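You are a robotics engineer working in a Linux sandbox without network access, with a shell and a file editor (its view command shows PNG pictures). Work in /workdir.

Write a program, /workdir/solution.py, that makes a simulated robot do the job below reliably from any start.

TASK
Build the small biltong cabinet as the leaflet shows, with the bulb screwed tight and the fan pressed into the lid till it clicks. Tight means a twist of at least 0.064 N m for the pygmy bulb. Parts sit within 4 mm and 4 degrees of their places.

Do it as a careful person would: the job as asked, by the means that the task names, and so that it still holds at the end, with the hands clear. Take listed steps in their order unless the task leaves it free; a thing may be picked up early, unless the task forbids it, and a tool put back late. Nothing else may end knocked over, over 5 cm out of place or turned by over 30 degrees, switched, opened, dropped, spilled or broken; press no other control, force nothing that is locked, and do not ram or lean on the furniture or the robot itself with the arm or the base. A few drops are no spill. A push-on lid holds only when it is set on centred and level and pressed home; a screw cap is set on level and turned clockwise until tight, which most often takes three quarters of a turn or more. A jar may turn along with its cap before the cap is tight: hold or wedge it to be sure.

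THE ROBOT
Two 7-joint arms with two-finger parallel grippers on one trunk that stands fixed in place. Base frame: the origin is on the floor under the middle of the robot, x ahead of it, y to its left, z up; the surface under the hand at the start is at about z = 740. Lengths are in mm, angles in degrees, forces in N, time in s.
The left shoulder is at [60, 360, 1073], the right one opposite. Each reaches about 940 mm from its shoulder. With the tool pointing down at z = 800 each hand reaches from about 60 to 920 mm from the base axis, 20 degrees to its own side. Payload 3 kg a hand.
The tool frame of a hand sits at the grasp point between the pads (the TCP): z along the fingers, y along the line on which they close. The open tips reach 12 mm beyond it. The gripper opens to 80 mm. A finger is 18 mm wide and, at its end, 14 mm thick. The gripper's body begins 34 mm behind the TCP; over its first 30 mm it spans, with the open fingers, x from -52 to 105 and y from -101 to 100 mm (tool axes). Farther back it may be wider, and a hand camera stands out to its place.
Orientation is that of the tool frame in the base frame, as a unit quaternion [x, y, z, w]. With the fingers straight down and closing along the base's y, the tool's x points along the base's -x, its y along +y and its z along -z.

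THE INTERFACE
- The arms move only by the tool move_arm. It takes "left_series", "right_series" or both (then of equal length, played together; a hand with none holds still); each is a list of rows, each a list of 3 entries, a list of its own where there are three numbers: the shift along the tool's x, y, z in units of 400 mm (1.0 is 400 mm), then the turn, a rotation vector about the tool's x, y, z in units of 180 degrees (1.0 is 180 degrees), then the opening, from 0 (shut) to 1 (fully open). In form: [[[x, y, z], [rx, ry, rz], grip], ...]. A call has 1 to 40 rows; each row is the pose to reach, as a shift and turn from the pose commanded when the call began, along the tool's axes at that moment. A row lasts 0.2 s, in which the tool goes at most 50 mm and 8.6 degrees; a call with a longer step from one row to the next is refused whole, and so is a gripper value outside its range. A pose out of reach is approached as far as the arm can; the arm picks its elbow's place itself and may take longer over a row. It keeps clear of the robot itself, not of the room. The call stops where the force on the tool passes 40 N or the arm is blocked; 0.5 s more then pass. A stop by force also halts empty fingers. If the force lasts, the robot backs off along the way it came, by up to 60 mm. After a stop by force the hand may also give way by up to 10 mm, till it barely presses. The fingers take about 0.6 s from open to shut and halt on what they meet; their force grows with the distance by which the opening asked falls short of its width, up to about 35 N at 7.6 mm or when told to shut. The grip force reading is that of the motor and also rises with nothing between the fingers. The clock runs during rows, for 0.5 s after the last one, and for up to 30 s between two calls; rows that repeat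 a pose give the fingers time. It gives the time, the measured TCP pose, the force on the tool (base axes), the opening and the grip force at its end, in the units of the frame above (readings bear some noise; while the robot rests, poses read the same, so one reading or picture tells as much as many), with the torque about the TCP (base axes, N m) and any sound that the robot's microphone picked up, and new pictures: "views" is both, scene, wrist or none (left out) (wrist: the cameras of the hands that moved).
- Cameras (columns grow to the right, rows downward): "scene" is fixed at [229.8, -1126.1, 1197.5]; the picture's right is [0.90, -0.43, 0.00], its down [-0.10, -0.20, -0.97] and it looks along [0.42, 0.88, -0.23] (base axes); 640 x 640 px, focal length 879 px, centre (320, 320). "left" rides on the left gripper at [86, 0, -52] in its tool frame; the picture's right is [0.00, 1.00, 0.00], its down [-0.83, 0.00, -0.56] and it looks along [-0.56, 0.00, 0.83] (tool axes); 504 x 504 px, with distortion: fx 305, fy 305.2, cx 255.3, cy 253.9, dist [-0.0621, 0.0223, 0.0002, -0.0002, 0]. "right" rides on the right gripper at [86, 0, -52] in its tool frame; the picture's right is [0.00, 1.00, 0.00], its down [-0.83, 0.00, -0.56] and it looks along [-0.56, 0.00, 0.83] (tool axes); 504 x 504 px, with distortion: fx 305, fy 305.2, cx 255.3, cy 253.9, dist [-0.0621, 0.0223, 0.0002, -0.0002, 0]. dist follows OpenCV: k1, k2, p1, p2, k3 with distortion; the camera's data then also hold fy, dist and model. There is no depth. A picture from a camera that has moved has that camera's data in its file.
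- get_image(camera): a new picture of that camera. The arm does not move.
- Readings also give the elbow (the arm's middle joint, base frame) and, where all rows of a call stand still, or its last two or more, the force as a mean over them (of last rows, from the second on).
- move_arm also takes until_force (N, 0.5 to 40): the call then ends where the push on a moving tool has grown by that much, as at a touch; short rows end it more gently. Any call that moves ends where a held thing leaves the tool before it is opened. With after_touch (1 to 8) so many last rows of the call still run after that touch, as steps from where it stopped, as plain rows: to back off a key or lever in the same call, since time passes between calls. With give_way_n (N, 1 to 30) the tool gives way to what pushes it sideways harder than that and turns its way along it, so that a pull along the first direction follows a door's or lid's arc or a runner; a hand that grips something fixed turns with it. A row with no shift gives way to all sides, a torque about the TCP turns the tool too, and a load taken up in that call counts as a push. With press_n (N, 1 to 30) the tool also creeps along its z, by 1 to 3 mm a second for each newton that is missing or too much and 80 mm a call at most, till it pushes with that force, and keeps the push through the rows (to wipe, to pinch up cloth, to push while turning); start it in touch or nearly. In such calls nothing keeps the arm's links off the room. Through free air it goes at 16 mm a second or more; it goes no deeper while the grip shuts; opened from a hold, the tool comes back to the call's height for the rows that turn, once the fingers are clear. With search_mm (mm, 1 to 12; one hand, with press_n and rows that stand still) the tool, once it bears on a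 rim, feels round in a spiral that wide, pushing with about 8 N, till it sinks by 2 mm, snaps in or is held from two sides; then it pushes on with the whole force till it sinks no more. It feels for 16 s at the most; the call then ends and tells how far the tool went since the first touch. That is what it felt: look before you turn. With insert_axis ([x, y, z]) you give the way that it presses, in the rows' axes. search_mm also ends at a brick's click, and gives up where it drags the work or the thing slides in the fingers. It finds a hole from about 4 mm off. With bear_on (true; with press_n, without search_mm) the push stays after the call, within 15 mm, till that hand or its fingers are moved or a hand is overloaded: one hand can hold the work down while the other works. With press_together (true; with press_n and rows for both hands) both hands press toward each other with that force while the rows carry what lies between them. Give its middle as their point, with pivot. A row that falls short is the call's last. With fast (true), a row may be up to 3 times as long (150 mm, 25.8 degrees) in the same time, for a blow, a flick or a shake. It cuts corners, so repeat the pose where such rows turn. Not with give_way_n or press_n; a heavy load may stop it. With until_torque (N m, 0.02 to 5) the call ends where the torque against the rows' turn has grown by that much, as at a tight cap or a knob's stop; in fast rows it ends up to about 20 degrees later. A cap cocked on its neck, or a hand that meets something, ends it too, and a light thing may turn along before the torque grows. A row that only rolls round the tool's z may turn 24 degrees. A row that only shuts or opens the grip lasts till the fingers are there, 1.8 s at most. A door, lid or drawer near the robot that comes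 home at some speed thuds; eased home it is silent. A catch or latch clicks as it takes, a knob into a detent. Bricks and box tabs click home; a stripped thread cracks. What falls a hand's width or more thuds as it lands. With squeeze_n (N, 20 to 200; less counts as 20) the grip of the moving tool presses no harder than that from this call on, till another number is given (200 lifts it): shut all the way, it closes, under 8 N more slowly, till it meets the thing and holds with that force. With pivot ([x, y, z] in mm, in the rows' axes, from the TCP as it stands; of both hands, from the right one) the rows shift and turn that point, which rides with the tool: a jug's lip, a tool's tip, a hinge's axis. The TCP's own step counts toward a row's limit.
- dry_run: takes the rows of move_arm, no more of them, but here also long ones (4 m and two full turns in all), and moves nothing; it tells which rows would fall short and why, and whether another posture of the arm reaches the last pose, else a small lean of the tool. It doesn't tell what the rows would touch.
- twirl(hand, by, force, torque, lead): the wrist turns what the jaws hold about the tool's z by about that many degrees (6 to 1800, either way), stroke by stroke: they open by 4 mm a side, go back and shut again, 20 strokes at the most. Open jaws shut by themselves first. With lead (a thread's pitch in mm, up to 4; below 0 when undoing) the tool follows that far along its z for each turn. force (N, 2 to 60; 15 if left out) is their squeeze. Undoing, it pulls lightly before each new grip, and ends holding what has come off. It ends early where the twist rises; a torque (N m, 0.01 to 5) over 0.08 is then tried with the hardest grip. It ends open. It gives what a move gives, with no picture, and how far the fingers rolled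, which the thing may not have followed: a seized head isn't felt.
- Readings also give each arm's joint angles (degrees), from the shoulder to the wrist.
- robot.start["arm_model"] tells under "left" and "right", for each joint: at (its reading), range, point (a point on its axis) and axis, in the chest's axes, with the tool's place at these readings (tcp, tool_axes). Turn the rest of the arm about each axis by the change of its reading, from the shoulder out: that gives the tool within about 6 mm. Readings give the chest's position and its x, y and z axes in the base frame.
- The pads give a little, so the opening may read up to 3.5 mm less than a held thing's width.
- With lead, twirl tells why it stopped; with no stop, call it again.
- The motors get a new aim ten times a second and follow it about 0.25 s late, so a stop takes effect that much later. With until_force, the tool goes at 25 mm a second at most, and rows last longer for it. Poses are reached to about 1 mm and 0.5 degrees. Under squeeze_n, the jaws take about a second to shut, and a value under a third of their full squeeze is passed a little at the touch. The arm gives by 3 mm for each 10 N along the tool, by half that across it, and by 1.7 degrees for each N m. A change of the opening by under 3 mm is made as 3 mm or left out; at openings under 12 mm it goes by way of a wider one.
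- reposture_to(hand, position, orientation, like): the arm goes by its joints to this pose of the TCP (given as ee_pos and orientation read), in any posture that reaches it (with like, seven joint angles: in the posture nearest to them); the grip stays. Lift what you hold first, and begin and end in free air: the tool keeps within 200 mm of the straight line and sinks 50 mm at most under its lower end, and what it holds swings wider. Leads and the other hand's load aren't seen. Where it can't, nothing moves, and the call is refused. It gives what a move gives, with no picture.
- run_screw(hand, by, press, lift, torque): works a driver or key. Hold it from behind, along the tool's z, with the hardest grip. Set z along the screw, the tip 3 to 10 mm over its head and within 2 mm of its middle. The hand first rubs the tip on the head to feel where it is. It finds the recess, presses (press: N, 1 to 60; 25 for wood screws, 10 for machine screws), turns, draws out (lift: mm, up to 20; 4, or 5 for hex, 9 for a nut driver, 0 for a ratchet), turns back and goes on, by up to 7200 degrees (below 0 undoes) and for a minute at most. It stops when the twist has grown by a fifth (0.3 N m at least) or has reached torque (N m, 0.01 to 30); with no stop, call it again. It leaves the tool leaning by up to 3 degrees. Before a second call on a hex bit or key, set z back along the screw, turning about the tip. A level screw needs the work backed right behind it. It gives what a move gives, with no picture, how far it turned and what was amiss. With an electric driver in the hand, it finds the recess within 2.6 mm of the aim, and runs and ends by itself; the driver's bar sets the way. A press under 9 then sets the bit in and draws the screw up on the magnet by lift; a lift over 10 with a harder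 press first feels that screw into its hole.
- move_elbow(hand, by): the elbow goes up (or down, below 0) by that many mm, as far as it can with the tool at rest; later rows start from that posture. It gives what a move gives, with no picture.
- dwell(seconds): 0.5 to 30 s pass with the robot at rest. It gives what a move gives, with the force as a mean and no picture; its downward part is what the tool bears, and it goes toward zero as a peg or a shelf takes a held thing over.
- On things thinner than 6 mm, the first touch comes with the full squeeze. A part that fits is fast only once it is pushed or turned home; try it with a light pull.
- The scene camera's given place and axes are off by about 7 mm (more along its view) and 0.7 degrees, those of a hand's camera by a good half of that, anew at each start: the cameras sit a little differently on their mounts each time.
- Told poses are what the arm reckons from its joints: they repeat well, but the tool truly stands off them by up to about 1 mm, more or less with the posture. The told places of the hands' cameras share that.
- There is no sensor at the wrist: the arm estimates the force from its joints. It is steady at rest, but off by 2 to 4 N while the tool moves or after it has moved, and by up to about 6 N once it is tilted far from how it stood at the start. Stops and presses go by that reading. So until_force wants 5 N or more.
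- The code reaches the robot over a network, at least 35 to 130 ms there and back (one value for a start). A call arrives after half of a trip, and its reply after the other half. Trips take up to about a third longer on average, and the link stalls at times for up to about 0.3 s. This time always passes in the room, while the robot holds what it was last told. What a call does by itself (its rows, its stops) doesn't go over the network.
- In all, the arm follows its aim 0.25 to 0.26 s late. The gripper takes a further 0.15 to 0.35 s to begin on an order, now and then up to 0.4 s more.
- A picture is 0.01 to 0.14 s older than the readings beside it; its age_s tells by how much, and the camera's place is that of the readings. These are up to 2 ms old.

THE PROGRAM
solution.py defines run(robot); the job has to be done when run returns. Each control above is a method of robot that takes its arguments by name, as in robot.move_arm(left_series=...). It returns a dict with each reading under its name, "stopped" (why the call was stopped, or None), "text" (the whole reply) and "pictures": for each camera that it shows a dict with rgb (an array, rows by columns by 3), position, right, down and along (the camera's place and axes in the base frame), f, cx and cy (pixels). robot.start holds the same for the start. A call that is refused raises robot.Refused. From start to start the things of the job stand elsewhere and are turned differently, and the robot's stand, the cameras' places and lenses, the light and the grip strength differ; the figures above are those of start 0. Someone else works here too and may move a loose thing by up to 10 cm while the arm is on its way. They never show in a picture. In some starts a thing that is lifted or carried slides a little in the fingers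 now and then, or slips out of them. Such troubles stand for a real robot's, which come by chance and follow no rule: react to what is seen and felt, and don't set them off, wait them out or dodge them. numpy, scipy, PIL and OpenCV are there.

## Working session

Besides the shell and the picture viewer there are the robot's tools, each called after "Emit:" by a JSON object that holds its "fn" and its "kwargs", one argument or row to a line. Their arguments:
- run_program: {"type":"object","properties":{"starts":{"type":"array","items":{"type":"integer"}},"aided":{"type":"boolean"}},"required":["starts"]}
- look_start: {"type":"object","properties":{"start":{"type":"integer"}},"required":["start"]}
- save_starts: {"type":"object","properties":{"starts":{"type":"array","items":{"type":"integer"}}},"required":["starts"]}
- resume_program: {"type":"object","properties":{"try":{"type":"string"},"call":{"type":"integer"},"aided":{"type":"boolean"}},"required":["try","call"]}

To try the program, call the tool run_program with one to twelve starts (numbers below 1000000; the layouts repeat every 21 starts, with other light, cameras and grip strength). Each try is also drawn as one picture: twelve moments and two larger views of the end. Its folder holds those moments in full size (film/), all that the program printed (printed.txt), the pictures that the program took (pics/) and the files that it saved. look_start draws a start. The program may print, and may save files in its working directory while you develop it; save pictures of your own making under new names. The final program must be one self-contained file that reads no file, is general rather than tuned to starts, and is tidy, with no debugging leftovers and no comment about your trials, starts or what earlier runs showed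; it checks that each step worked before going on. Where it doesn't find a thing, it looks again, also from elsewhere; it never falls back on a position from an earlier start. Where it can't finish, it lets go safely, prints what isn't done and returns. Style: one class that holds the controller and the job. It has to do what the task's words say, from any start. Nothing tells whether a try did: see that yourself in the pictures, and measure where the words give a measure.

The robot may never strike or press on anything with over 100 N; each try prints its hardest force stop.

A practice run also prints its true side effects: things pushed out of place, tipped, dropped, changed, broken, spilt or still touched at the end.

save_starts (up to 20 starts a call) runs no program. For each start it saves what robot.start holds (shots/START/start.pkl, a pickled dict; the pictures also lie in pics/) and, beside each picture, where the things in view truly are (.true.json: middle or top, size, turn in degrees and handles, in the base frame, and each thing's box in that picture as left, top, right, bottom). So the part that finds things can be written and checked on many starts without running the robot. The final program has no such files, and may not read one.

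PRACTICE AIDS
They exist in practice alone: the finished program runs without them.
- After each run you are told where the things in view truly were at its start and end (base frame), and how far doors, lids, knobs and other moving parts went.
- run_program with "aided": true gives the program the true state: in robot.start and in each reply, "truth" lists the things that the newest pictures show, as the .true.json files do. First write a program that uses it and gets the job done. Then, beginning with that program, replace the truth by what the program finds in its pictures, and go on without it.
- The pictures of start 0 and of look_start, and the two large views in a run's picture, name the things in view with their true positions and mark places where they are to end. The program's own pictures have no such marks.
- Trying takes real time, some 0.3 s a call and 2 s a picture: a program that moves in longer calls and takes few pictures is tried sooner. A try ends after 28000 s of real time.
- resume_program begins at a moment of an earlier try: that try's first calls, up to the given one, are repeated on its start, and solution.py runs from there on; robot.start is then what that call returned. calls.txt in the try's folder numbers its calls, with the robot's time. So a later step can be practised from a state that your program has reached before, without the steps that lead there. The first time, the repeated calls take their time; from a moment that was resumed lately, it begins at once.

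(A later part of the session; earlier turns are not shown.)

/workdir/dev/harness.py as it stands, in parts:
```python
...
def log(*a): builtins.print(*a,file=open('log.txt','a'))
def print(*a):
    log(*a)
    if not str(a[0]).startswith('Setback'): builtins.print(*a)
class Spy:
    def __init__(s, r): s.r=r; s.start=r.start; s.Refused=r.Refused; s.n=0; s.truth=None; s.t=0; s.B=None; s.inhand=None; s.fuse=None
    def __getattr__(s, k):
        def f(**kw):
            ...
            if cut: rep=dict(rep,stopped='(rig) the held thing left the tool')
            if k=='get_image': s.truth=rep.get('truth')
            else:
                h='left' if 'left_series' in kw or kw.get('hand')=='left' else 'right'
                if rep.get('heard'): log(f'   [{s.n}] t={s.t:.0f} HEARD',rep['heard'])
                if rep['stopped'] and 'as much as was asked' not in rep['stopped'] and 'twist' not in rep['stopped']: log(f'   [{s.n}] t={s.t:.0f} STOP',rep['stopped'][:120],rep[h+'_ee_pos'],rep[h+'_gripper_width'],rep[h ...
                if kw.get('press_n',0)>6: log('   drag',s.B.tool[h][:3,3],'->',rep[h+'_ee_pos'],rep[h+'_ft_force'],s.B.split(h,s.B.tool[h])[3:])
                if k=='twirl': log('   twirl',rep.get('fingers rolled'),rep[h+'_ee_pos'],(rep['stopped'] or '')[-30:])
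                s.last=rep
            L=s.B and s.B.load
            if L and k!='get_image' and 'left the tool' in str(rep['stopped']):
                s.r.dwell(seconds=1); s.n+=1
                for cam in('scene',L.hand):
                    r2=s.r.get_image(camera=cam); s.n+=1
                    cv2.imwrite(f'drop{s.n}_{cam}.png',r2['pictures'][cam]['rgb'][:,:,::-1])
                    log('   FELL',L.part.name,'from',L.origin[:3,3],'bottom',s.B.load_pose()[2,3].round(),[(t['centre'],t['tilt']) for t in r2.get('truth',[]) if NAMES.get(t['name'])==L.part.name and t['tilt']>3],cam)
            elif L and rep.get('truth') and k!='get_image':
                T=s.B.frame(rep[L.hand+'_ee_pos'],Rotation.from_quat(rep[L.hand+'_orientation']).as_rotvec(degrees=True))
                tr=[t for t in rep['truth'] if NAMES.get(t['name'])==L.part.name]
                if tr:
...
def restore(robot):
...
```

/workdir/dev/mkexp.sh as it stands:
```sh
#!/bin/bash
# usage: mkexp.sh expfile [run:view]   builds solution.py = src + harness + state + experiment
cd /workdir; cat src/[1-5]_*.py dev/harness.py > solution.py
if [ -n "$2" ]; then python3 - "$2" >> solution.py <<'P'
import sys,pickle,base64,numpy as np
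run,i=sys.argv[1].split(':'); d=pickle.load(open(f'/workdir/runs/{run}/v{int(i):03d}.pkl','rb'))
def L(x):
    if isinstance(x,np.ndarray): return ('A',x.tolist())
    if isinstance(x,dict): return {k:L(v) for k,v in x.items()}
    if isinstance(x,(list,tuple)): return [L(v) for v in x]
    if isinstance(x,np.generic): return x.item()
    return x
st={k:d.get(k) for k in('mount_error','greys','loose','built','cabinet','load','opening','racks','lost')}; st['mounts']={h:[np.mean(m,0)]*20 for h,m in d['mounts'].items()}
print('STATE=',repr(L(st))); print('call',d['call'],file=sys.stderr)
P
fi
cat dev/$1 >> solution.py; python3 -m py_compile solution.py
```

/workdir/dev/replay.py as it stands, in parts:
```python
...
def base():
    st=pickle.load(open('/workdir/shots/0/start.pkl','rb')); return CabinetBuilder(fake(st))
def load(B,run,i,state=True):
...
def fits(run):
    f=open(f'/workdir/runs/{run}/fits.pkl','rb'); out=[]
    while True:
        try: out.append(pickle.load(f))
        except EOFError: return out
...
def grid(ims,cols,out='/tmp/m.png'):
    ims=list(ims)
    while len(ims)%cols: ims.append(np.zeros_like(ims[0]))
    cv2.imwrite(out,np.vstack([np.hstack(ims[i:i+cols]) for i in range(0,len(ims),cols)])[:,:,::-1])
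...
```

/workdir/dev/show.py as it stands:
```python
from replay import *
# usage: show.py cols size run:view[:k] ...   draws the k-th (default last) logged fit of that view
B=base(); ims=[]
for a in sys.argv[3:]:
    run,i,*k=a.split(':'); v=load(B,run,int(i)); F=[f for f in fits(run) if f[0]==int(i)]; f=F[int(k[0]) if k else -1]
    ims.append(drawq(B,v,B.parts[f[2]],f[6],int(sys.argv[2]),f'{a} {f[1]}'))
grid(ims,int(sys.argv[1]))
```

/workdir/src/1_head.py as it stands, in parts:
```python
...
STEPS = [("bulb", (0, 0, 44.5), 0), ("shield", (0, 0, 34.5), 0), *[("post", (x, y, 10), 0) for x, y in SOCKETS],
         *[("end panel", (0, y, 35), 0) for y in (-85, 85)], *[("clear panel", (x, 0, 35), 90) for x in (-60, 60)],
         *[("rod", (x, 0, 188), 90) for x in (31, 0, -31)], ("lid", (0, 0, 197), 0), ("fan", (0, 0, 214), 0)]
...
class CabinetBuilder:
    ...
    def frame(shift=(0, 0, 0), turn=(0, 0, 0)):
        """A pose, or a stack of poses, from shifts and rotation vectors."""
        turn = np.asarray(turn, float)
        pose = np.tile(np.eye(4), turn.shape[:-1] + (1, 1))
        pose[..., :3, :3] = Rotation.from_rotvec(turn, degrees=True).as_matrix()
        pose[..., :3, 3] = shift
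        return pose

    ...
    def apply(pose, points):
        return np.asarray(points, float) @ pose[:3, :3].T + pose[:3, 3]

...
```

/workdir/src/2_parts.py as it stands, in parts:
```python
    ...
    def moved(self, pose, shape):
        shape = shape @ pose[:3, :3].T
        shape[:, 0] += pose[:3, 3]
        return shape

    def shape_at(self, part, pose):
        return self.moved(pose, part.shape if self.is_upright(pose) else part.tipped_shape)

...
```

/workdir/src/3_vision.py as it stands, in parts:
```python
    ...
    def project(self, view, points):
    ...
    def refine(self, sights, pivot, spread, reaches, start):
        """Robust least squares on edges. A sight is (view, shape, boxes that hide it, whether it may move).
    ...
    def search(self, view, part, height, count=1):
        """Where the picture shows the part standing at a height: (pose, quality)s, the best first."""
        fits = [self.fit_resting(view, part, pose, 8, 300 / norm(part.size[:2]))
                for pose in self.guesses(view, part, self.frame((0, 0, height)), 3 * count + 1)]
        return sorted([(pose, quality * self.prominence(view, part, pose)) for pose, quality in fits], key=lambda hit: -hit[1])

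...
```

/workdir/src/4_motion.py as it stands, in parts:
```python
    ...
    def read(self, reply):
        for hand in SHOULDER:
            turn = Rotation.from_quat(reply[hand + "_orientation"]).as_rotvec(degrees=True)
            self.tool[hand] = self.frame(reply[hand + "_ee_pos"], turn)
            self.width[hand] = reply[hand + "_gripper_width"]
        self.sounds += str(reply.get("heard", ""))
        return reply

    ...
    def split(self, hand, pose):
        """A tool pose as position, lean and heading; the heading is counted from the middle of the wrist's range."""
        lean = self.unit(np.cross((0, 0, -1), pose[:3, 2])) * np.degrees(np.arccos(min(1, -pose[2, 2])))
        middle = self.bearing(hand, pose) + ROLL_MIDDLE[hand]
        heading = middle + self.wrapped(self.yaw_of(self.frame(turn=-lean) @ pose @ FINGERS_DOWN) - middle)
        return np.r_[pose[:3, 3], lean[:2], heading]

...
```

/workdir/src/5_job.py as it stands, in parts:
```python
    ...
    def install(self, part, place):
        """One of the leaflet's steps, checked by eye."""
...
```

```bash
cd /workdir; cat > dev/t22.py <<'E'
import re,glob,numpy as np,collections
R=collections.defaultdict(list)
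for f in sorted(glob.glob('/workdir/runs/0[12]*_start*/log.txt')):
    if int(f.split('/')[3][:3])<20: continue
    first=True
    for l in open(f):
        if 'jaws 0 ->' in l: first=True
        m=re.search(r'v(\d+) see_load (.*) q (.*) d \[(.*?)\] \[(.*?)\] err \[(.*?)\] tilt (\d+)',l)
        if m:
            g=lambda k:np.array(m.group(k).split(),float)
            R[m.group(2)].append((f.split('/')[3],m.group(1),first,g(3),g(4),g(5),g(6),int(m.group(7)))); first=False
for n,L in R.items():
    E=np.array([x[6] for x in L]); ok=np.abs(E).max(1)<3
    print(n,len(L),'bad',(~ok).sum(),'err mean',E[ok].mean(0).round(1),'sd',E[ok].std(0).round(1))
    for x in L:
        if (np.abs(x[4]).max()>2.5 or np.abs(x[5][:2]).max()>2 or np.abs(x[6]).max()>=3) and x[0] not in('029_start30','029_start31','029_start38'): print('   ',x[0],x[1],int(x[2]),x[3],'d',x[4],x[5],'err',x[6],x[7])
E
python3 dev/t22.py | sed 's/  */ /g' | cut -c1-150 | head -80
```

```text
base 31 bad 2 err mean [-0.2 -0. -0.1] sd [0.7 0.4 0.5]
 025_start6 8 1 [0.37 0.43 0.39] d [-3.8 1. -4.5] [0.4 1.5 7.5] err [-5.1 1.7 1.9] 1
 026_start14 8 1 [0.69 0.61 0.61] d [-2.6 0.6 -1.1] [ 0.2 -0.4 0.1] err [-1.9 0.3 -0.4] 0
 026_start15 11 1 [0.67 0.72 0.62] d [-1.3 0.7 -1.2] [0.6 1.5 8. ] err [-3.9 0.8 0.6] 1
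 026_start19 8 1 [0.52 0.52 0.69] d [ 1.3 0.4 -2.6] [0.3 0.6 0.3] err [-0.5 0.4 -1.1] 0
 026_start5 8 1 [0.79 0.8 0.8 ] d [-1.6 0.3 -2.7] [ 0. -0.3 0.1] err [-0.6 -0. -0.4] 0
 029_start40 8 1 [0.74 0.74 0.74 0.74] d [-0.6 -0. -3.3] [ 0.5 0. -0.2] err [-0.2 0.3 -1.2] 0
bulb 48 bad 11 err mean [-0.6 -0.3 0.1] sd [0.5 0.7 0.4]
 029_start22 34 1 [0.57 0.56 0.55 0.56] d [-0.8 -0.4 -0. ] [-0. 2.3 0. ] err [-0.7 -0.1 -0.3] 3
 029_start33 26 1 [0.22 0.49 0.46 0.46] d [ 1.4 -1. -8.3] [-0. -5.7 -0. ] err [ 2. 2.6 -3.7] 9
 029_start33 28 0 [0.49 0.52 0.51 0.54] d [ 0.1 -0.2 -0.1] [0. 0.3 0. ] err [ 2.1 2.5 -5. ] 14
shield 85 bad 4 err mean [ 0.2 -0.5 1.3] sd [0.4 0.6 0.4]
 025_start3 30 1 [0.04 0.2 0.08] d [-0. 0. -0.] [-0. -0. -0.] err [-0.9 2. 41.3] 0
 025_start3 31 0 [0.18 0.29 0.14] d [-0. 0. -0.] [-0. -0. -0.] err [-1. 2.3 42.6] 0
 025_start3 32 0 [0.25 0.17 0.08] d [-0. 0. -0.] [-0. -0. -0.] err [-1. 2.1 41.4] 0
 025_start3 33 0 [0.08 0.13 0.27] d [-0. 0. -0.] [-0. -0. -0.] err [-0.9 2.2 41.3] 0
 029_start21 30 1 [0.86 0.86 0.86 0.86] d [-0.4 0.2 3.6] [-0. -0.3 -0. ] err [ 0.4 -0. 2.8] 0
fan 39 bad 0 err mean [ 0.8 0.3 -1.3] sd [0.6 0.5 0.8]
post 125 bad 12 err mean [ 0.6 0.1 -0.9] sd [0.9 0.5 0.7]
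 025_start11 45 1 [0.4 0.46 0.52] d [ 6.1 -0. -1.8] [ 0.5 -0.8 -0. ] err [-0.1 1.2 -0.8] 1
 025_start11 55 0 [0.61 0.43 0.39] d [ 0.6 -0.2 0.4] [-0.2 0.8 0.1] err [ 1.8 0.3 -3.5] 1
 025_start11 57 0 [0.67 0.67 0.64] d [-0.3 0. 0.1] [ 0.2 1.5 -0. ] err [ 1.3 1.1 -3.1] 2
 025_start11 58 0 [0.62 0.38 0.39] d [-0. 0. 0.2] [ 0.1 0.8 -0. ] err [ 1.3 0.9 -3.3] 1
 025_start2 36 1 [0.68 0.77 0.76] d [ 5.4 -0.2 0.4] [ 0.2 -0.4 0. ] err [-2.2 0.6 -1. ] 1
 025_start2 45 0 [0.88 0.67 0.67] d [-0.1 -0.1 -0.5] [ 0. 0.2 -0.1] err [ 1.2 0.5 -3.6] 0
 026_start11 39 1 [0.52 0.62 0.62] d [ 0.1 0.1 -3.5] [0.1 0.2 1.5] err [ 1.9 0.8 -3.6] 0
 026_start16 45 1 [0.57 0.48 0.56] d [ 0.4 0.1 -1.9] [-0.1 0. 0.1] err [ 1.2 -0.1 27.5] 0
 026_start16 46 0 [0.43 0.51 0.58] d [ 2.3 0.2 -19.4] [0. 2.1 1.3] err [0.3 0.2 5.3] 0
 026_start16 47 0 [0.61 0.69 0.62] d [-3.5 0.3 -5.7] [ 0.2 -2. 3. ] err [ 0.7 0.3 -5.9] 2
 026_start16 48 0 [0.69 0.63 0.61] d [ 0. -0.2 2.4] [-0.1 0.1 0. ] err [ 0.8 0. -6.6] 1
 026_start16 49 0 [0.66 0.62 0.61] d [-0.2 0.2 1.8] [0.2 2.8 0.2] err [ 0.2 1.1 -5.4] 3
 026_start16 50 0 [0.63 0.62 0.62] d [0.1 0.1 1.5] [-0. 2.7 0.1] err [ 0.2 1.3 -4.2] 3
 026_start16 51 0 [0.53 0.61 0.67] d [ 1.6 -0.5 3.7] [ 0. 2. -1.9] err [ 0.9 -0.1 -3.4] 2
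end panel 90 bad 0 err mean [ 0.3 -0.2 -0.2] sd [0.9 0.4 0.6]
clear panel 164 bad 66 err mean [ 0. -0.7 0.3] sd [0.4 0.7 0.9]
 026_start14 57 1 [0.5 0.53 0.5 ] d [-4.8 -0.1 -0.9] [-0. -0.3 0. ] err [-0.5 -0.5 -0.9] 0
 026_start15 56 1 [0.6 0.6 0.64] d [ 2.6 -0.1 0.5] [ 0. -0.5 0. ] err [-0.7 -0.1 0.9] 0
 029_start22 64 1 [0.43 0.52 0.51 0.52] d [-12.1 0. -1. ] [0. 0.2 0. ] err [-0.2 -1.5 -1.2] 0
 029_start36 56 1 [0.5 0.48 0.47 0.48] d [ 0.8 -0.3 2.6] [0.1 0.5 0.1] err [ 0.3 -1.4 2. ] 0
rod 52 bad 1 err mean [ 0.2 -0.1 0.1] sd [0.4 0.6 0.6]
 025_start5 73 1 [0.27 0.37 0.37] d [ 3.7 0.1 -0.2] [-0. -6.2 0.2] err [ 0.4 4.4 12.1] 14
 026_start3 79 1 [0.44 0.46 0.45] d [ 3. -0.2 0.3] [-0. -0.6 0.2] err [0.2 0.4 0.5] 8
lid 26 bad 11 err mean [ 0.7 0.1 -0.1] sd [0.5 0.5 0.6]
 026_start3 87 1 [0.35 0.54 0.54] d [-0.9 -0.2 -4.9] [ 0.1 -1.1 -1. ] err [ 0.3 1.3 -0. ] 0
 029_start28 76 1 [0.43 0.46 0.51 0.55] d [ -0.8 0. -16.4] [0. 3.7 0.1] err [ 2. 0.1 -16.3] 0
 029_start28 77 0 [0.4 0.39 0.39 0.39] d [-0.2 -0. 0.4] [ 0. -0.3 -0. ] err [ 1. -0.2 -16. ] 4
 029_start28 78 0 [0.39 0.39 0.39 0.39] d [-0. -0. 0.] [ 0.1 -0. 0. ] err [ 1. -0.5 -15.9] 3
 029_start28 79 0 [0.4 0.4 0.4 0.39] d [-0. 0. 0.] [ 0.1 -0. -0. ] err [ 0.5 0.2 -15.8] 3
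 029_start28 80 0 [0.41 0.41 0.41 0.41] d [ 0. -0. -0.] [ 0. 0.1 -0.1] err [ 0.5 0.2 -16.4] 3
 029_start28 81 0 [0.41 0.41 0.41 0.41] d [ 0. 0. -0.] [ 0. 0. -0.] err [ 1.1 0.3 -16.3] 3
 029_start28 82 0 [0.42 0.42 0.42 0.42] d [0. 0. 0.] [-0. -0. -0.] err [ 0.4 0.3 -16.3] 3
 029_start28 83 0 [0.41 0.41 0.41 0.41] d [ 0. -0. 0.] [-0. 0. -0.] err [ 0.6 -0.1 -16.5] 3
 029_start28 84 0 [0.42 0.42 0.42 0.43] d [ 0.4 0.1 -0.3] [ 0.1 2.5 -0.8] err [ 0.8 0.2 -16.5] 0
 029_start28 85 0 [0.4 0.41 0.4 0.4 ] d [ 0.1 -0.1 -0.1] [0.1 0.2 0. ] err [ 1. 0.3 -16.1] 2
 029_start28 86 0 [0.49 0.5 0.49 0.49] d [-0. 0.1 -0. ] [ 0.1 -0.1 -0. ] err [ 0.3 0.3 -17. ] 2
```

```bash
cd /workdir/dev; python3 show.py 3 420 029_start28:76:0 029_start28:76:3 026_start16:45:0 026_start3:87:0 026_start3:87:1 029_start22:63:0; grep -A12 "install rod" ../runs/029_start36/log.txt | grep -B6 -A3 askew | cut -c1-170 | sed 's/  */ /g'; grep -h "see_load lid" ../runs/02[4569]*/log.txt | grep -v -- "-1[56]" | cut -c1-120 | sed 's/  */ /g'
```

```text
== [341] t=727 real=1723 install rod
 grasp rod right [ 657.4 -169.3 766.5 0. -0. 89.8] cost 70 over -164
 v63 see_loose rod q0.68 at [ 659.7 -150.2 764. ] d [ 2.3 -0.9 0. ] [0. 0. 0.1] err [-0.3 -0.2 0. ] tilt 9 dyaw -0.1
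 [350] t=747 jaws 0 -> 10.7 [ 659.4 -170.1 766.5]
 v64 see_load rod q 0.25 0.26 0.26 0.26 d [0. 0. 0.] [0. 0. 0.] err [-0.7 -0.2 0.6] tilt 10 dyaw -0.2
Setback: the rod is askew in the fingers.
 v65 see_load rod q 0.49 0.5 0.51 0.51 d [ 0.5 -0. 0.2] [-0. -0.3 -0.1] err [-0.3 0.2 0.2] tilt 9 dyaw -0.2
 sink to -10.0 F7: 0.5 True [-0.2 -0. ] [-1.3, -1.9, 2.2]
 [364] t=771 jaws 18 -> 17.7 [ 659.7 -170.8 766.6]
 v77 see_load lid q 0.41 0.41 0.38 d [ 0.3 0. -0.2] [-0.1 -0.9 0.1] err [ 1. -0.2 0.2] tilt 0 dyaw -0.3
 v76 see_load lid q 0.42 0.42 0.37 d [-0. -0.1 -0.1] [ 0.3 -0.9 -0.2] err [0.3 0.2 0.1] tilt 1 dyaw 0.1
 v78 see_load lid q 0.38 0.38 0.38 d [ 0.5 0.1 -0.5] [0.2 0. 0.1] err [ 0.4 0.2 -0.4] tilt 0 dyaw -0.3
 v76 see_load lid q 0.47 0.47 0.44 d [-0.7 -0.1 0. ] [ 0. -0.7 -0.1] err [0.5 0.5 0.3] tilt 0 dyaw 0.1
 v77 see_load lid q 0.42 0.42 0.42 d [-0.1 0. -0.4] [ 0. -0.9 -0.3] err [ 1.6 -0.1 0.3] tilt 0 dyaw 0.0
 v76 see_load lid q 0.49 0.49 0.49 d [-0.7 -0.1 -0.7] [ 0. -1. 0.1] err [-0.2 -0.1 -0.6] tilt 0 dyaw 0.3
 v82 see_load lid q 0.53 0.53 0.53 d [-0.4 0. -0.4] [-0.1 -0.6 -0.2] err [1.2 0.3 0.3] tilt 0 dyaw -0.2
 v82 see_load lid q 0.4 0.45 0.36 d [-0.1 -0.1 -0.4] [ 0.2 -0.1 -0.1] err [ 0.3 0.1 -1.3] tilt 0 dyaw 0.4
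 v78 see_load lid q 0.47 0.47 0.47 d [-0.8 -0.2 -0.5] [ 0.2 -1.2 -0.2] err [ 0.7 -0.5 -0.4] tilt 0 dyaw -0.2
 v87 see_load lid q 0.35 0.54 0.54 d [-0.9 -0.2 -4.9] [ 0.1 -1.1 -1. ] err [ 0.3 1.3 -0. ] tilt 0 dyaw 0.4
 v76 see_load lid q 0.52 0.53 0.53 0.53 d [-1.2 0.1 -0.1] [-0.4 -0.3 0.1] err [1.4 0. 1.3] tilt 0 dyaw -0.3
 v86 see_load lid q 0.49 0.5 0.49 0.49 d [-0. 0.1 -0. ] [ 0.1 -0.1 -0. ] err [ 0.3 0.3 -17. ] tilt 2 dyaw 0.3
 v90 see_load lid q 0.53 0.53 0.53 0.53 d [-0.4 0. -0.1] [-0.1 -1.1 0.1] err [ 0.9 -0.4 0.1] tilt 0 dyaw -0.2
 v76 see_load lid q 0.43 0.45 0.45 0.43 d [-1.4 -0.1 -0.4] [ 0. -1.1 -0.2] err [ 0.4 0.7 -0.9] tilt 0 dyaw -0.3
 v83 see_load lid q 0.34 0.34 0.34 0.3 d [-0.3 0.1 0.1] [-0.1 -0.9 -0.2] err [ 0.8 -0.3 -0.7] tilt 0 dyaw -0.4
 v77 see_load lid q 0.36 0.38 0.37 0.38 d [ 0.2 -0.1 -0.6] [0.1 0.2 0.4] err [ 0.2 -0.3 0.3] tilt 0 dyaw 0.3
```

View /tmp/m.png

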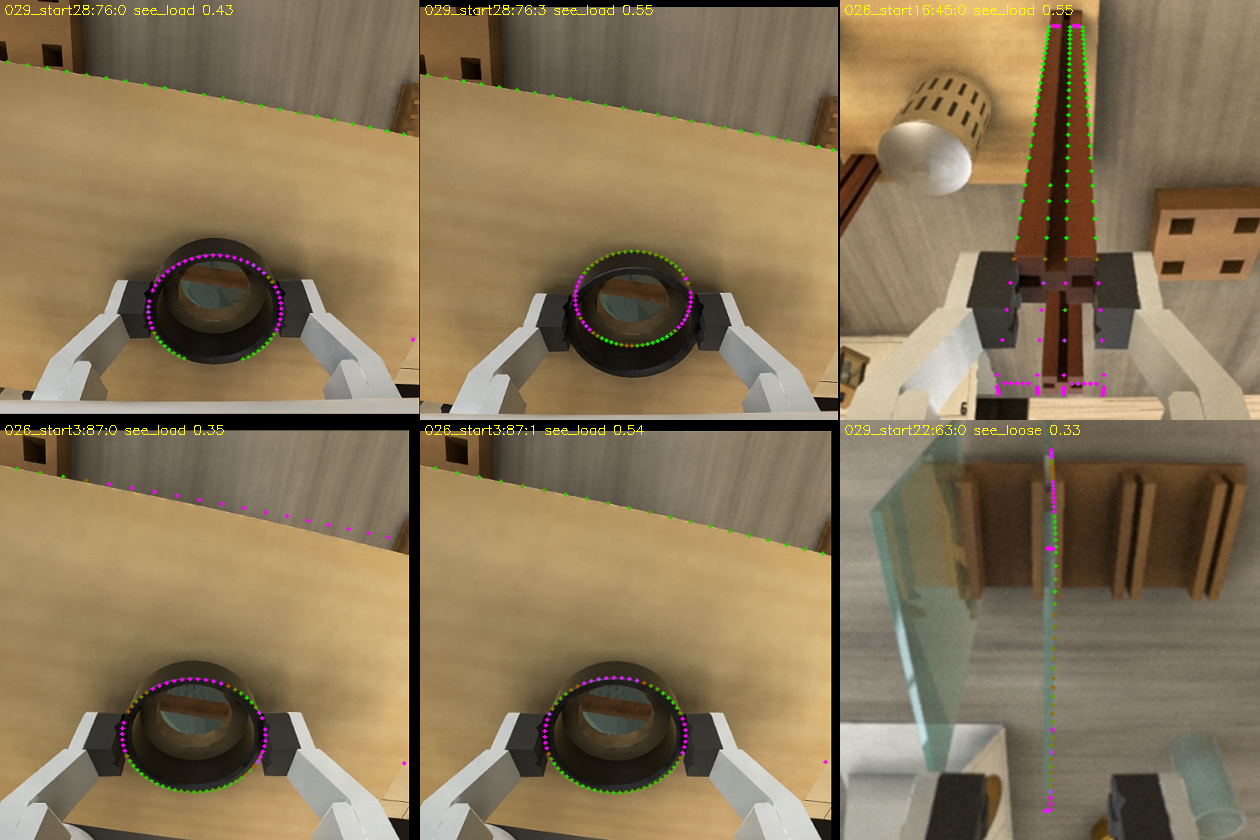

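```bash
cd /workdir/dev; cat > t23.py <<'E'
from replay import *
import glob
B=base(); ims=[]
for run in ['029_start21','029_start28','029_start29','029_start30','029_start36','029_start38','029_start40','026_start11','026_start14']:
    ids=sorted({f[0] for f in fits(run) if f[1]=='see_load' and f[2]=='clear panel'})[:4]
    if run in('029_start30',): ids=[56,57,56,57]
    for i in ids[:4]:
        v=load(B,run,i); P=v.tool@B.load.held
        s=np.sign((inv(P)@v.camera)[0,3]); u=B.project(v,B.apply(P,(s*80,0,168)))
        k=2.4; im=cv2.warpAffine(v.rgb.astype(np.uint8),np.array([[k,0,50-k*u[0]],[0,k,130-k*u[1]]]),(100,260),flags=cv2.INTER_CUBIC)
        im=np.clip(im*1.4,0,255).astype(np.uint8); im[130,:12]=(255,0,0); im[130,-12:]=(255,0,0); cv2.putText(im,f'{run[-2:]}:{i}',(2,12),0,0.4,(255,255,0),1); ims.append(im)
grid(ims,12)
E
python3 t23.py
```

```text
(no output)
```

View /tmp/m.png

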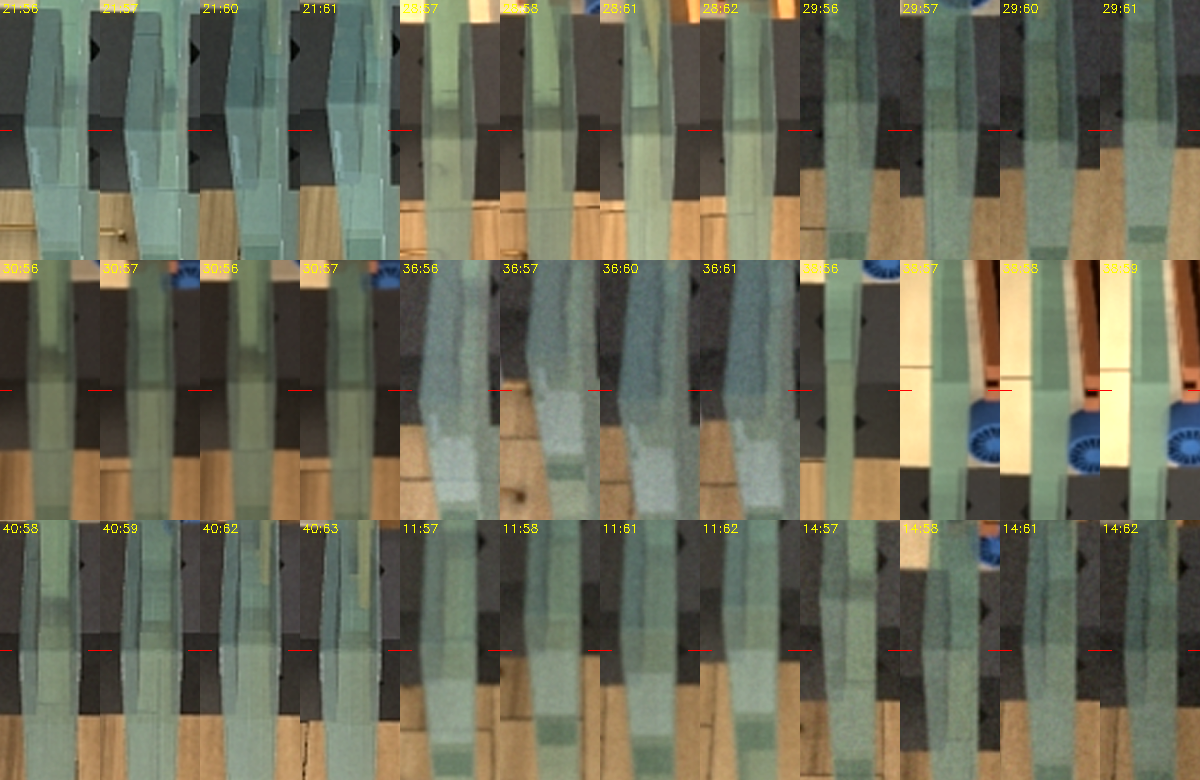

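```bash
cd /workdir/dev; cat > t24.py <<'E'
from replay import *
import glob,sys
B=base(); name=sys.argv[1]
runs=[r.split('/')[-1] for r in sorted(glob.glob('/workdir/runs/02[69]_start*'))]
out=[]
for run in runs:
    if run in('029_start27',): continue
    F=[f for f in fits(run) if f[1]=='see_load' and f[2]==name]; ids=sorted({f[0] for f in F})
    if run=='029_start30': ids=ids[:2]
    if run=='029_start38': ids=[i for i in ids if i in(73,74)]
    for a,b in zip(ids,ids[1:]):
        if b!=a+1: continue
        row=[]
        for i in (a,b):
            v=load(B,run,b); L=B.load; held=L.held; v=load(B,run,i); part=L.part
            piv=v.tool@(L.pivot if hasattr(L,'pivot') else np.eye(4))
            for ang in (0,-3,3,-10,10):
                P=piv@B.frame(turn=(0,ang,0))@inv(piv)@v.tool@held
                x=B.refine([(v,B.shape_at(part,P),v.gripper,True)],piv,np.r_[0,0.5,0,0.2,15,0.3,np.zeros(6)],(3,2,2,1.5,1.5),np.zeros(12))
                row.append(ang+x[4])
        print(run,a,np.array(row[:5]).round(1),np.array(row[5:]).round(1)); out.append(row)
E
python3 t24.py "clear panel"; python3 t24.py "end panel" | head -12
```

```text
026_start11 57 [  0.   -3.4   1.4 -10.6   8.6] [-0.  -2.7  3.2 -8.6 10.4]
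026_start11 61 [ -0.   -3.4   2.8 -10.7   8.9] [ -0.1  -3.4   3.2 -10.    9.7]
026_start13 57 [-0.  -1.4  2.2 -5.5 10.3] [ 0.  -2.5  3.4 -8.2 10.4]
026_start13 61 [-0.  -1.8  2.6 -9.6 10.6] [-0.  -2.2  3.4 -9.7 10.6]
026_start14 57 [ 0.  -2.6  1.6 -9.8 10. ] [ 0.  -1.1  3.4 -9.6  9.5]
026_start14 61 [-0.  -3.5  2.9 -9.5  9.7] [-0.  -2.9  3.3 -9.5 10.7]
026_start15 56 [-0.  -3.   2.5 -8.7  9.9] [ 0.1 -3.3  3.1 -5.5 10.2]
026_start15 60 [ -0.   -3.1   3.7 -10.    9.7] [-0.  -2.3  3.3 -9.6  9.7]
026_start16 62 [-0.  -2.5  1.9 -8.6 10. ] [ 0.1 -2.8  3.2 -8.6 10.3]
026_start16 66 [ -0.   -2.8   2.1 -10.3   9.1] [ -0.1  -1.8   3.2 -10.1  10.7]
026_start18 57 [-0.  -3.5 -0.  -7.2  1. ] [-0.3 -2.7  3.1 -2.9  9.5]
026_start18 67 [-0.  -2.3  2.4 -1.3  9.1] [-0.1 -1.   3.3 -9.1  9.1]
026_start2 57 [-0.  -0.  -0.  -9.6  9.3] [ -0.   -0.    3.3 -10.6  10. ]
026_start2 61 [-0.  -3.3 -0.  -9.3  9.6] [ 0.1 -0.9  3.3 -0.9 10. ]
026_start3 64 [-0.  -0.  -0.  -9.4  9.6] [-0.  -0.   3.2 -9.9  9.6]
026_start3 68 [ -0.1  -2.1  -0.  -11.4   9.4] [ -0.2  -0.2   3.3 -10.5  10.4]
026_start5 56 [-0.  -2.4  2.6 -9.8  9.5] [ 0.  -0.8  3.2 -9.2  9.5]
029_start21 56 [ -0.   -0.    2.6 -10.3   9.6] [ 0.  -1.1  3.3 -9.6  8.6]
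029_start21 60 [  0.2  -2.6   0.2 -10.6  10. ] [  0.4  -2.5   0.4 -10.4   9.8]
029_start21 61 [ -0.   -1.9   2.6 -10.   10.2] [  0.    0.    3.4 -10.   10.3]
029_start22 64 [-0.  -3.3  2.1 -8.7  9.3] [ -0.2  -3.2   3.3 -10.3   9.8]
029_start28 57 [  0.   -2.9   2.3 -10.8  10.3] [ 0.  -2.3  3.4 -2.3  9.2]
029_start28 61 [-0.  -2.8  3.  -8.8  9.9] [ 0.2 -3.1  3.4  0.2  9.8]
029_start29 56 [-0.  -3.   2.9 -8.6 10.8] [ 0.1 -0.6  3.5  0.1 10. ]
029_start29 60 [  0.1  -2.4   2.9 -10.4  10.1] [ -0.2  -3.4   2.7 -10.3  10.1]
029_start29 61 [ 0.  -2.5  2.4 -9.3  9.3] [  0.   -3.2   3.5 -10.    9.3]
029_start30 56 [-0.  -3.4  2.7 -0.   7. ] [0.  0.  3.1 0.  9.9]
029_start36 56 [ 0.  -3.4  4.  -9.8  9.3] [ 0.  -3.3  3.1 -8.9 10.2]
029_start36 60 [ -0.   -1.6   2.4 -10.2  10.5] [-0.2 -2.8  2.7 -9.4 10.5]
029_start38 73 [ -0.   -0.   -0.  -10.2   9.7] [ -0.1  -0.1   3.3 -10.6   9.7]
029_start40 58 [-0.  -2.8  0.8 -9.2  9.7] [-0.1 -2.6  3.3 -9.2 10.1]
029_start40 62 [-0.  -3.2  1.4 -3.2  9.3] [-0.1 -3.4  3.4 -0.1  9.9]
026_start11 49 [ -0.    0.    1.9 -10.2  10. ] [ 0.  -2.7  3.2 -9.8 10.5]
026_start11 53 [-0.  -2.3  2.9 -8.6  9.5] [ 0.   0.   3.5 -9.3 10. ]
026_start13 49 [-0.  -1.7  3.  -8.8 10.5] [-0.1 -1.1  3.3 -9.6 10.4]
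026_start13 53 [-0.  -2.6  3.2 -9.8  9.3] [-0.  -3.3  3.2 -9.6  9.9]
026_start14 49 [-0.  -3.1  1.6 -9.6 10.2] [ -0.   -1.    3.4 -10.   10.1]
026_start14 53 [ -0.   -3.1   2.5 -10.2   9.5] [  0.    0.    3.5 -10.1   9.9]
026_start15 48 [ 0.  -2.9  2.9 -9.1 10.9] [-0.3 -2.9  3.2 -8.2  9.6]
026_start15 52 [ 0.  -2.6  1.3 -9.5 10.1] [ 0.  -2.4  3.4 -6.8 10.4]
026_start16 54 [-0.  -1.1  2.2 -8.9  9.7] [ -0.   -1.3   3.4 -10.1  10.2]
026_start16 58 [ -0.   -2.4   1.9 -10.1   9.9] [ -0.   -2.2   3.5 -10.1  10.1]
026_start18 48 [-0.  -0.   1.6 -9.5 10. ] [-0.  -0.   3.3 -0.   9.5]
026_start18 52 [-0.  -0.   2.8 -3.7  9.3] [-0.1 -0.1  3.2 -7.5  9.3]
```

```bash
cd /workdir/dev; cat > t24.py <<'E'
from replay import *
import glob,sys
B=base(); name=sys.argv[1]
runs=[r.split('/')[-1] for r in sorted(glob.glob('/workdir/runs/02[69]_start*'))]
out=[]
for run in runs:
    if run in('029_start27',): continue
    F=[f for f in fits(run) if f[1]=='see_load' and f[2]==name]; ids=sorted({f[0] for f in F})
    if run=='029_start30': ids=ids[:2]
    if run=='029_start38': ids=[i for i in ids if i in(73,74)]
    for a,b in zip(ids,ids[1:]):
        if b!=a+1: continue
        row=[]
        for i in (a,b):
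            v=load(B,run,b); L=B.load; held=L.held; v=load(B,run,i); part=L.part
            piv=v.tool@(L.pivot if hasattr(L,'pivot') else np.eye(4))
            S=part.shape; S=S[np.abs(S[:,2,1])>0.9]
            for ang in (0,-3,3,-10,10):
                P=piv@B.frame(turn=(0,ang,0))@inv(piv)@v.tool@held
                x=B.refine([(v,B.moved(P,S),v.gripper,True)],piv,np.r_[0,0.5,0,0.2,15,0.3,np.zeros(6)],(4,3,2,2,1.5,1.5),np.zeros(12))
                row.append(ang+x[4])
        print(run,a,np.array(row[:5]).round(1),np.array(row[5:]).round(1)); out.append(row)
E
python3 t24.py "clear panel"; python3 t24.py "end panel" | head -14
```

```text
026_start11 57 [-1.8 -1.7 -1.7 -2.  -1.6] [-1.1 -1.2 -1.1 -1.3 -1. ]
026_start11 61 [0.9 0.5 1.  0.2 3.8] [-0.7 -0.8 -0.6 -0.8 -0.2]
026_start13 57 [-0.2 -0.2 -0.1 -0.3 -0.1] [-0.1 -0.1 -0.  -0.2  0. ]
026_start13 61 [-0.1 -0.2 -0.1 -0.2 -0. ] [-0.1 -0.1 -0.  -0.2 10.5]
026_start14 57 [0.4 0.4 0.4 0.3 0.4] [0.2 0.2 0.2 0.1 0.3]
026_start14 61 [-1.4 -1.9 -1.7 -2.2 12.2] [-0.  -0.6 -0.  -0.8  0.1]
026_start15 56 [ 0.  -0.   0.1 -0.2  0.2] [-0.  -0.  -0.1 -0.1  0. ]
026_start15 60 [-0.7 -0.9 -0.5 -1.1 -0.2] [0.7 0.6 0.7 0.4 0.8]
026_start16 62 [0.1 0.1 0.1 0.1 0.2] [ 0.  -0.   0.  -0.1  0.1]
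026_start16 66 [-0.4 -0.4 -0.3 -0.5 -0.2] [-0.1 -0.2 -0.1 -0.4 -0. ]
026_start18 57 [-0.1 -0.2  0.  -0.5  0.3] [-1.5 -1.6 -1.5 -1.8 -1.4]
026_start18 67 [3.9 3.5 4.1 2.2 4.6] [-0.4 -0.4 -0.3 -0.6 -0.1]
026_start2 57 [-0.2 -0.3 -0.1 -0.4  0.1] [-0.8 -0.8 -0.8 -0.9 -0.7]
026_start2 61 [-1.7 -1.9 -1.6 -2.3 -0.8] [-0.2 -0.2 -0.1 -0.3 -0. ]
026_start3 64 [-0.2 -0.3 -0.2 -0.3 -0.2] [-0.5 -0.6 -0.5 -0.6  5.5]
026_start3 68 [-0.3 -0.3 -0.3 -0.5 -0.2] [ -0.4  -0.4  -0.6 -13.9   4.9]
026_start5 56 [-0.2 -0.2 -0.2 -0.3 -0.2] [0.4 0.4 0.4 0.3 0.5]
029_start21 56 [-0.  -0.  -0.  -0.1  0. ] [ 0.  -0.   0.  -0.   0.1]
029_start21 60 [-0.4 -0.4 -0.3 -0.5 -0.2] [-0.1 -0.2 -0.1 -0.3  0.1]
029_start21 61 [-0.3 -0.3 -0.3 -0.3 -0.2] [0.1 0.1 0.1 0.  8.3]
029_start22 64 [1.5 1.5 1.6 1.4 1.6] [1.  1.  1.  0.9 1. ]
029_start28 57 [ 0.8  0.7  0.8  0.5 19.1] [ 0.1  0.   0.1 -0.   0.2]
029_start28 61 [1.3 1.3 1.4 1.1 1.5] [0.7 0.7 0.7 0.6 0.8]
029_start29 56 [1.  0.9 1.  0.8 1. ] [1.2 1.1 1.2 1.1 1.3]
029_start29 60 [-0.7 -0.8 -0.7 -0.9 -0.4] [-0.5 -0.6 -0.4 -0.8 -0.1]
029_start29 61 [-0.2 -0.3 -0.2 -0.5 -0.1] [-0.3 -0.4 -0.3 -0.4 -0.2]
029_start30 56 [0.9 0.9 1.  0.6 1.2] [-0.3 -0.4 -0.2 -0.5 -0.1]
029_start36 56 [-0.5 -0.6 -0.4 -0.6 -0.3] [-1.1 -1.1 -1.1 -1.2 -1. ]
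029_start36 60 [-0.1 -0.2 -0.  -0.7 -0.3] [-0.2 -0.2 -0.5 -0.6 -0.4]
029_start38 73 [0.2 0.1 0.2 0.1 0.3] [-0.5 -0.5 -0.4 -0.6 -0.3]
029_start40 58 [ 0.1 -0.   0.2 -0.1  0.3] [ 0.1  0.1  0.2 -0.   0.3]
029_start40 62 [0.9 0.8 1.  0.4 1.3] [0.3 0.2 0.4 0.1 0.5]
026_start11 49 [0.8 0.8 0.9 0.8 0.9] [ 1.1  1.1  1.2  1.  11.4]
026_start11 53 [1.2 1.1 1.4 1.  6.8] [1.1 1.  1.1 1.  1.1]
026_start13 49 [-0.3 -0.3 -0.3 -0.3 -0.3] [-0.2 -0.2 -0.2 -0.2 -0.1]
026_start13 53 [-0.1 -0.1 -0.1 -0.1 -0. ] [-0.1 -0.1 -0.  -0.2  8.4]
026_start14 49 [0.8 0.8 0.8 0.7 0.9] [0.9 0.9 1.  0.9 1. ]
026_start14 53 [1.9 1.8 2.  1.7 7.7] [1.4 1.4 1.5 1.3 1.6]
026_start15 48 [-0.5 -0.5 -0.5 -0.7  8.3] [-0.4 -0.4 -0.4 -0.5 -0.3]
026_start15 52 [ 0.1  0.1  0.1 -0.   0.2] [-0.3 -0.3 -0.3 -0.4 -0.2]
026_start16 54 [-0.1 -0.1 -0.1 -0.2 -0.1] [-0.1 -0.1 -0.1 -0.2  9. ]
026_start16 58 [-0.2 -0.3 -0.2 -0.3 -0.2] [-0.2 -0.2 -0.2 -0.3  5.9]
026_start18 48 [1.3 1.3 1.3 1.2 1.4] [1.2 1.1 1.2 1.  1.3]
026_start18 52 [-0.1 -0.2  0.1 -0.3  3.4] [ 0.  -0.1  0.1 -0.3  0.3]
026_start2 49 [0.5 0.5 0.6 0.4 8.2] [0.5 0.5 0.6 0.4 8.8]
026_start2 53 [0.6 0.6 0.6 0.6 0.6] [0.2 0.2 0.3 0.2 0.3]
```

```bash
cd /workdir; python3 - <<'E'
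s=open('dev/harness.py').read()
s=s.replace("                s.last=rep\n","""                s.last=rep
                if k=='reposture_to' or (k=='move_arm' and not rep['stopped'] and norm((s.B.tool[h]@np.r_[np.array(kw[h+'_series'][-1][0])*400,1])[:3]-rep[h+'_ee_pos'])>4 and not kw.get('press_n')): log(f'   [{s.n}] SHORT',k,rep[h+'_ee_pos'],rep[h+'_joint angles'],rep['text'][:s.verbose].replace('\\n',' '))
""").replace("s.fuse=None\n    def __get","s.fuse=None; s.verbose=0\n    def __get")
open('dev/harness.py','w').write(s)
E
cat > dev/x3.py <<'E'
def run(robot):
    try:
        B=restore(robot); B.robot.verbose=260; part=B.parts['clear panel']; pose=B.lost.pop(part.name); B.loose.append((part,pose))
        print(robot.start['left_joint angles'],robot.start['left_elbow'],robot.start['left_ee_pos'])
        try: B.install(part,B.frame(STEPS[9][1],(0,0,90)))
        except RuntimeError as e: print(e, traceback.format_exc()[-700:])
        print(B.robot.last['left_joint angles'],B.robot.last['left_elbow'])
    except Exception: print(traceback.format_exc()[-900:])
E
dev/mkexp.sh x3.py 029_start22:67
```

```text
call 361
```

Emit:
{"fn": "resume_program", "kwargs": {
  "try": "029_start22",
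  "call": 361,
  "aided": true
}}

```text
start 22: the program ran to its end; ended at 837 s after 23 calls; force stops 0; side effects: none; picture: runs/030_start22/film.png
truly, at the start (base frame, mm): cabinet base middle [742.0, 207.0, 768.0], turned -97.0 degrees; grooved post middle [738.0, 417.0, 843.0], turned -90.0 degrees; grooved post middle [738.0, 353.0, 843.0], turned -90.0 degrees; grooved post middle [802.0, 417.0, 843.0], turned -90.0 degrees; grooved post middle [802.0, 353.0, 843.0], turned -90.0 degrees; clear wide panel middle [810.0, 555.0, 832.0], turned -90.0 degrees; notched end panel middle [690.0, 555.0, 832.0], turned -90.0 degrees; clear wide panel middle [870.0, 555.0, 832.0], turned -90.0 degrees; notched end panel middle [750.0, 555.0, 832.0], turned -90.0 degrees; hanging rod middle [660.0, -150.0, 764.0], turned -90.0 degrees; hanging rod middle [694.0, -150.0, 764.0], turned -90.0 degrees; hanging rod middle [730.0, -150.0, 764.0], turned -90.0 degrees; slotted drip shield middle [891.0, 120.0, 778.0], turned -118.0 degrees; cabinet lid middle [848.0, -145.0, 756.0], turned -94.0 degrees; pygmy bulb middle [670.0, 15.0, 771.0], turned -90.0 degrees; blue fan middle [746.0, 22.0, 756.0], turned -65.0 degrees
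truly, at the end (base frame, mm): cabinet base middle [598.0, 162.0, 768.0], turned -90.0 degrees; grooved post middle [658.0, 247.0, 847.0], turned -89.0 degrees; grooved post middle [658.0, 77.0, 847.0], turned -91.0 degrees; grooved post middle [537.0, 248.0, 847.0], turned -90.0 degrees; grooved post middle [538.0, 78.0, 847.0], turned -89.0 degrees; clear wide panel middle [537.0, 164.0, 859.0], turned 90.0 degrees; notched end panel middle [598.0, 78.0, 859.0], turned 180.0 degrees; clear wide panel middle [870.0, 555.0, 832.0], turned -90.0 degrees; notched end panel middle [597.0, 247.0, 859.0], turned 180.0 degrees; hanging rod middle [660.0, -150.0, 764.0], turned -90.0 degrees; hanging rod middle [694.0, -150.0, 764.0], turned -90.0 degrees; hanging rod middle [730.0, -150.0, 764.0], turned -90.0 degrees; cabinet lid middle [848.0, -145.0, 756.0], turned -94.0 degrees; blue fan middle [560.0, -150.0, 756.0], turned -74.0 degrees; clear lamp glass middle [650.0, 810.0, 785.0], turned -90.0 degrees; brass thumb nut middle [690.0, 931.0, 887.0], turned -90.0 degrees
[-163.6, -76.5, 93.2, 44.8, 81.3, 90.8, 61.0] [378.9, 351.9, 1141.9] [852.6, 506.9, 1012.0]
the hand doesn't get there ^^^^^^^^^^^^^^^^
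  File "solution.py", line 773, in view_from
    self.travel(hand, self.aimed(hand, target, distance, attitude))
    ~~~~~~~~~~~^^^^^^^^^^^^^^^^^^^^^^^^^^^^^^^^^^^^^^^^^^^^^^^^^^^^
  File "solution.py", line 761, in travel
    self.fly(hand, goal)
    ~~~~~~~~^^^^^^^^^^^^
  File "solution.py", line 753, in fly
    self.cross(hand, goal, floor)
    ~~~~~~~~~~^^^^^^^^^^^^^^^^^^^
  File "solution.py", line 742, in cross
    self.go(hand, self.in_reach(hand, self.raised(pose, level)))
    ~~~~~~~^^^^^^^^^^^^^^^^^^^^^^^^^^^^^^^^^^^^^^^^^^^^^^^^^^^^^
  File "solution.py", line 671, in go
    raise RuntimeError("the hand doesn't get there")
RuntimeError: the hand doesn't get there

[-163.9, -76.6, 89.4, 48.8, 82.9, 94.5, 8.9] [377.9, 354.1, 1147.1]
```

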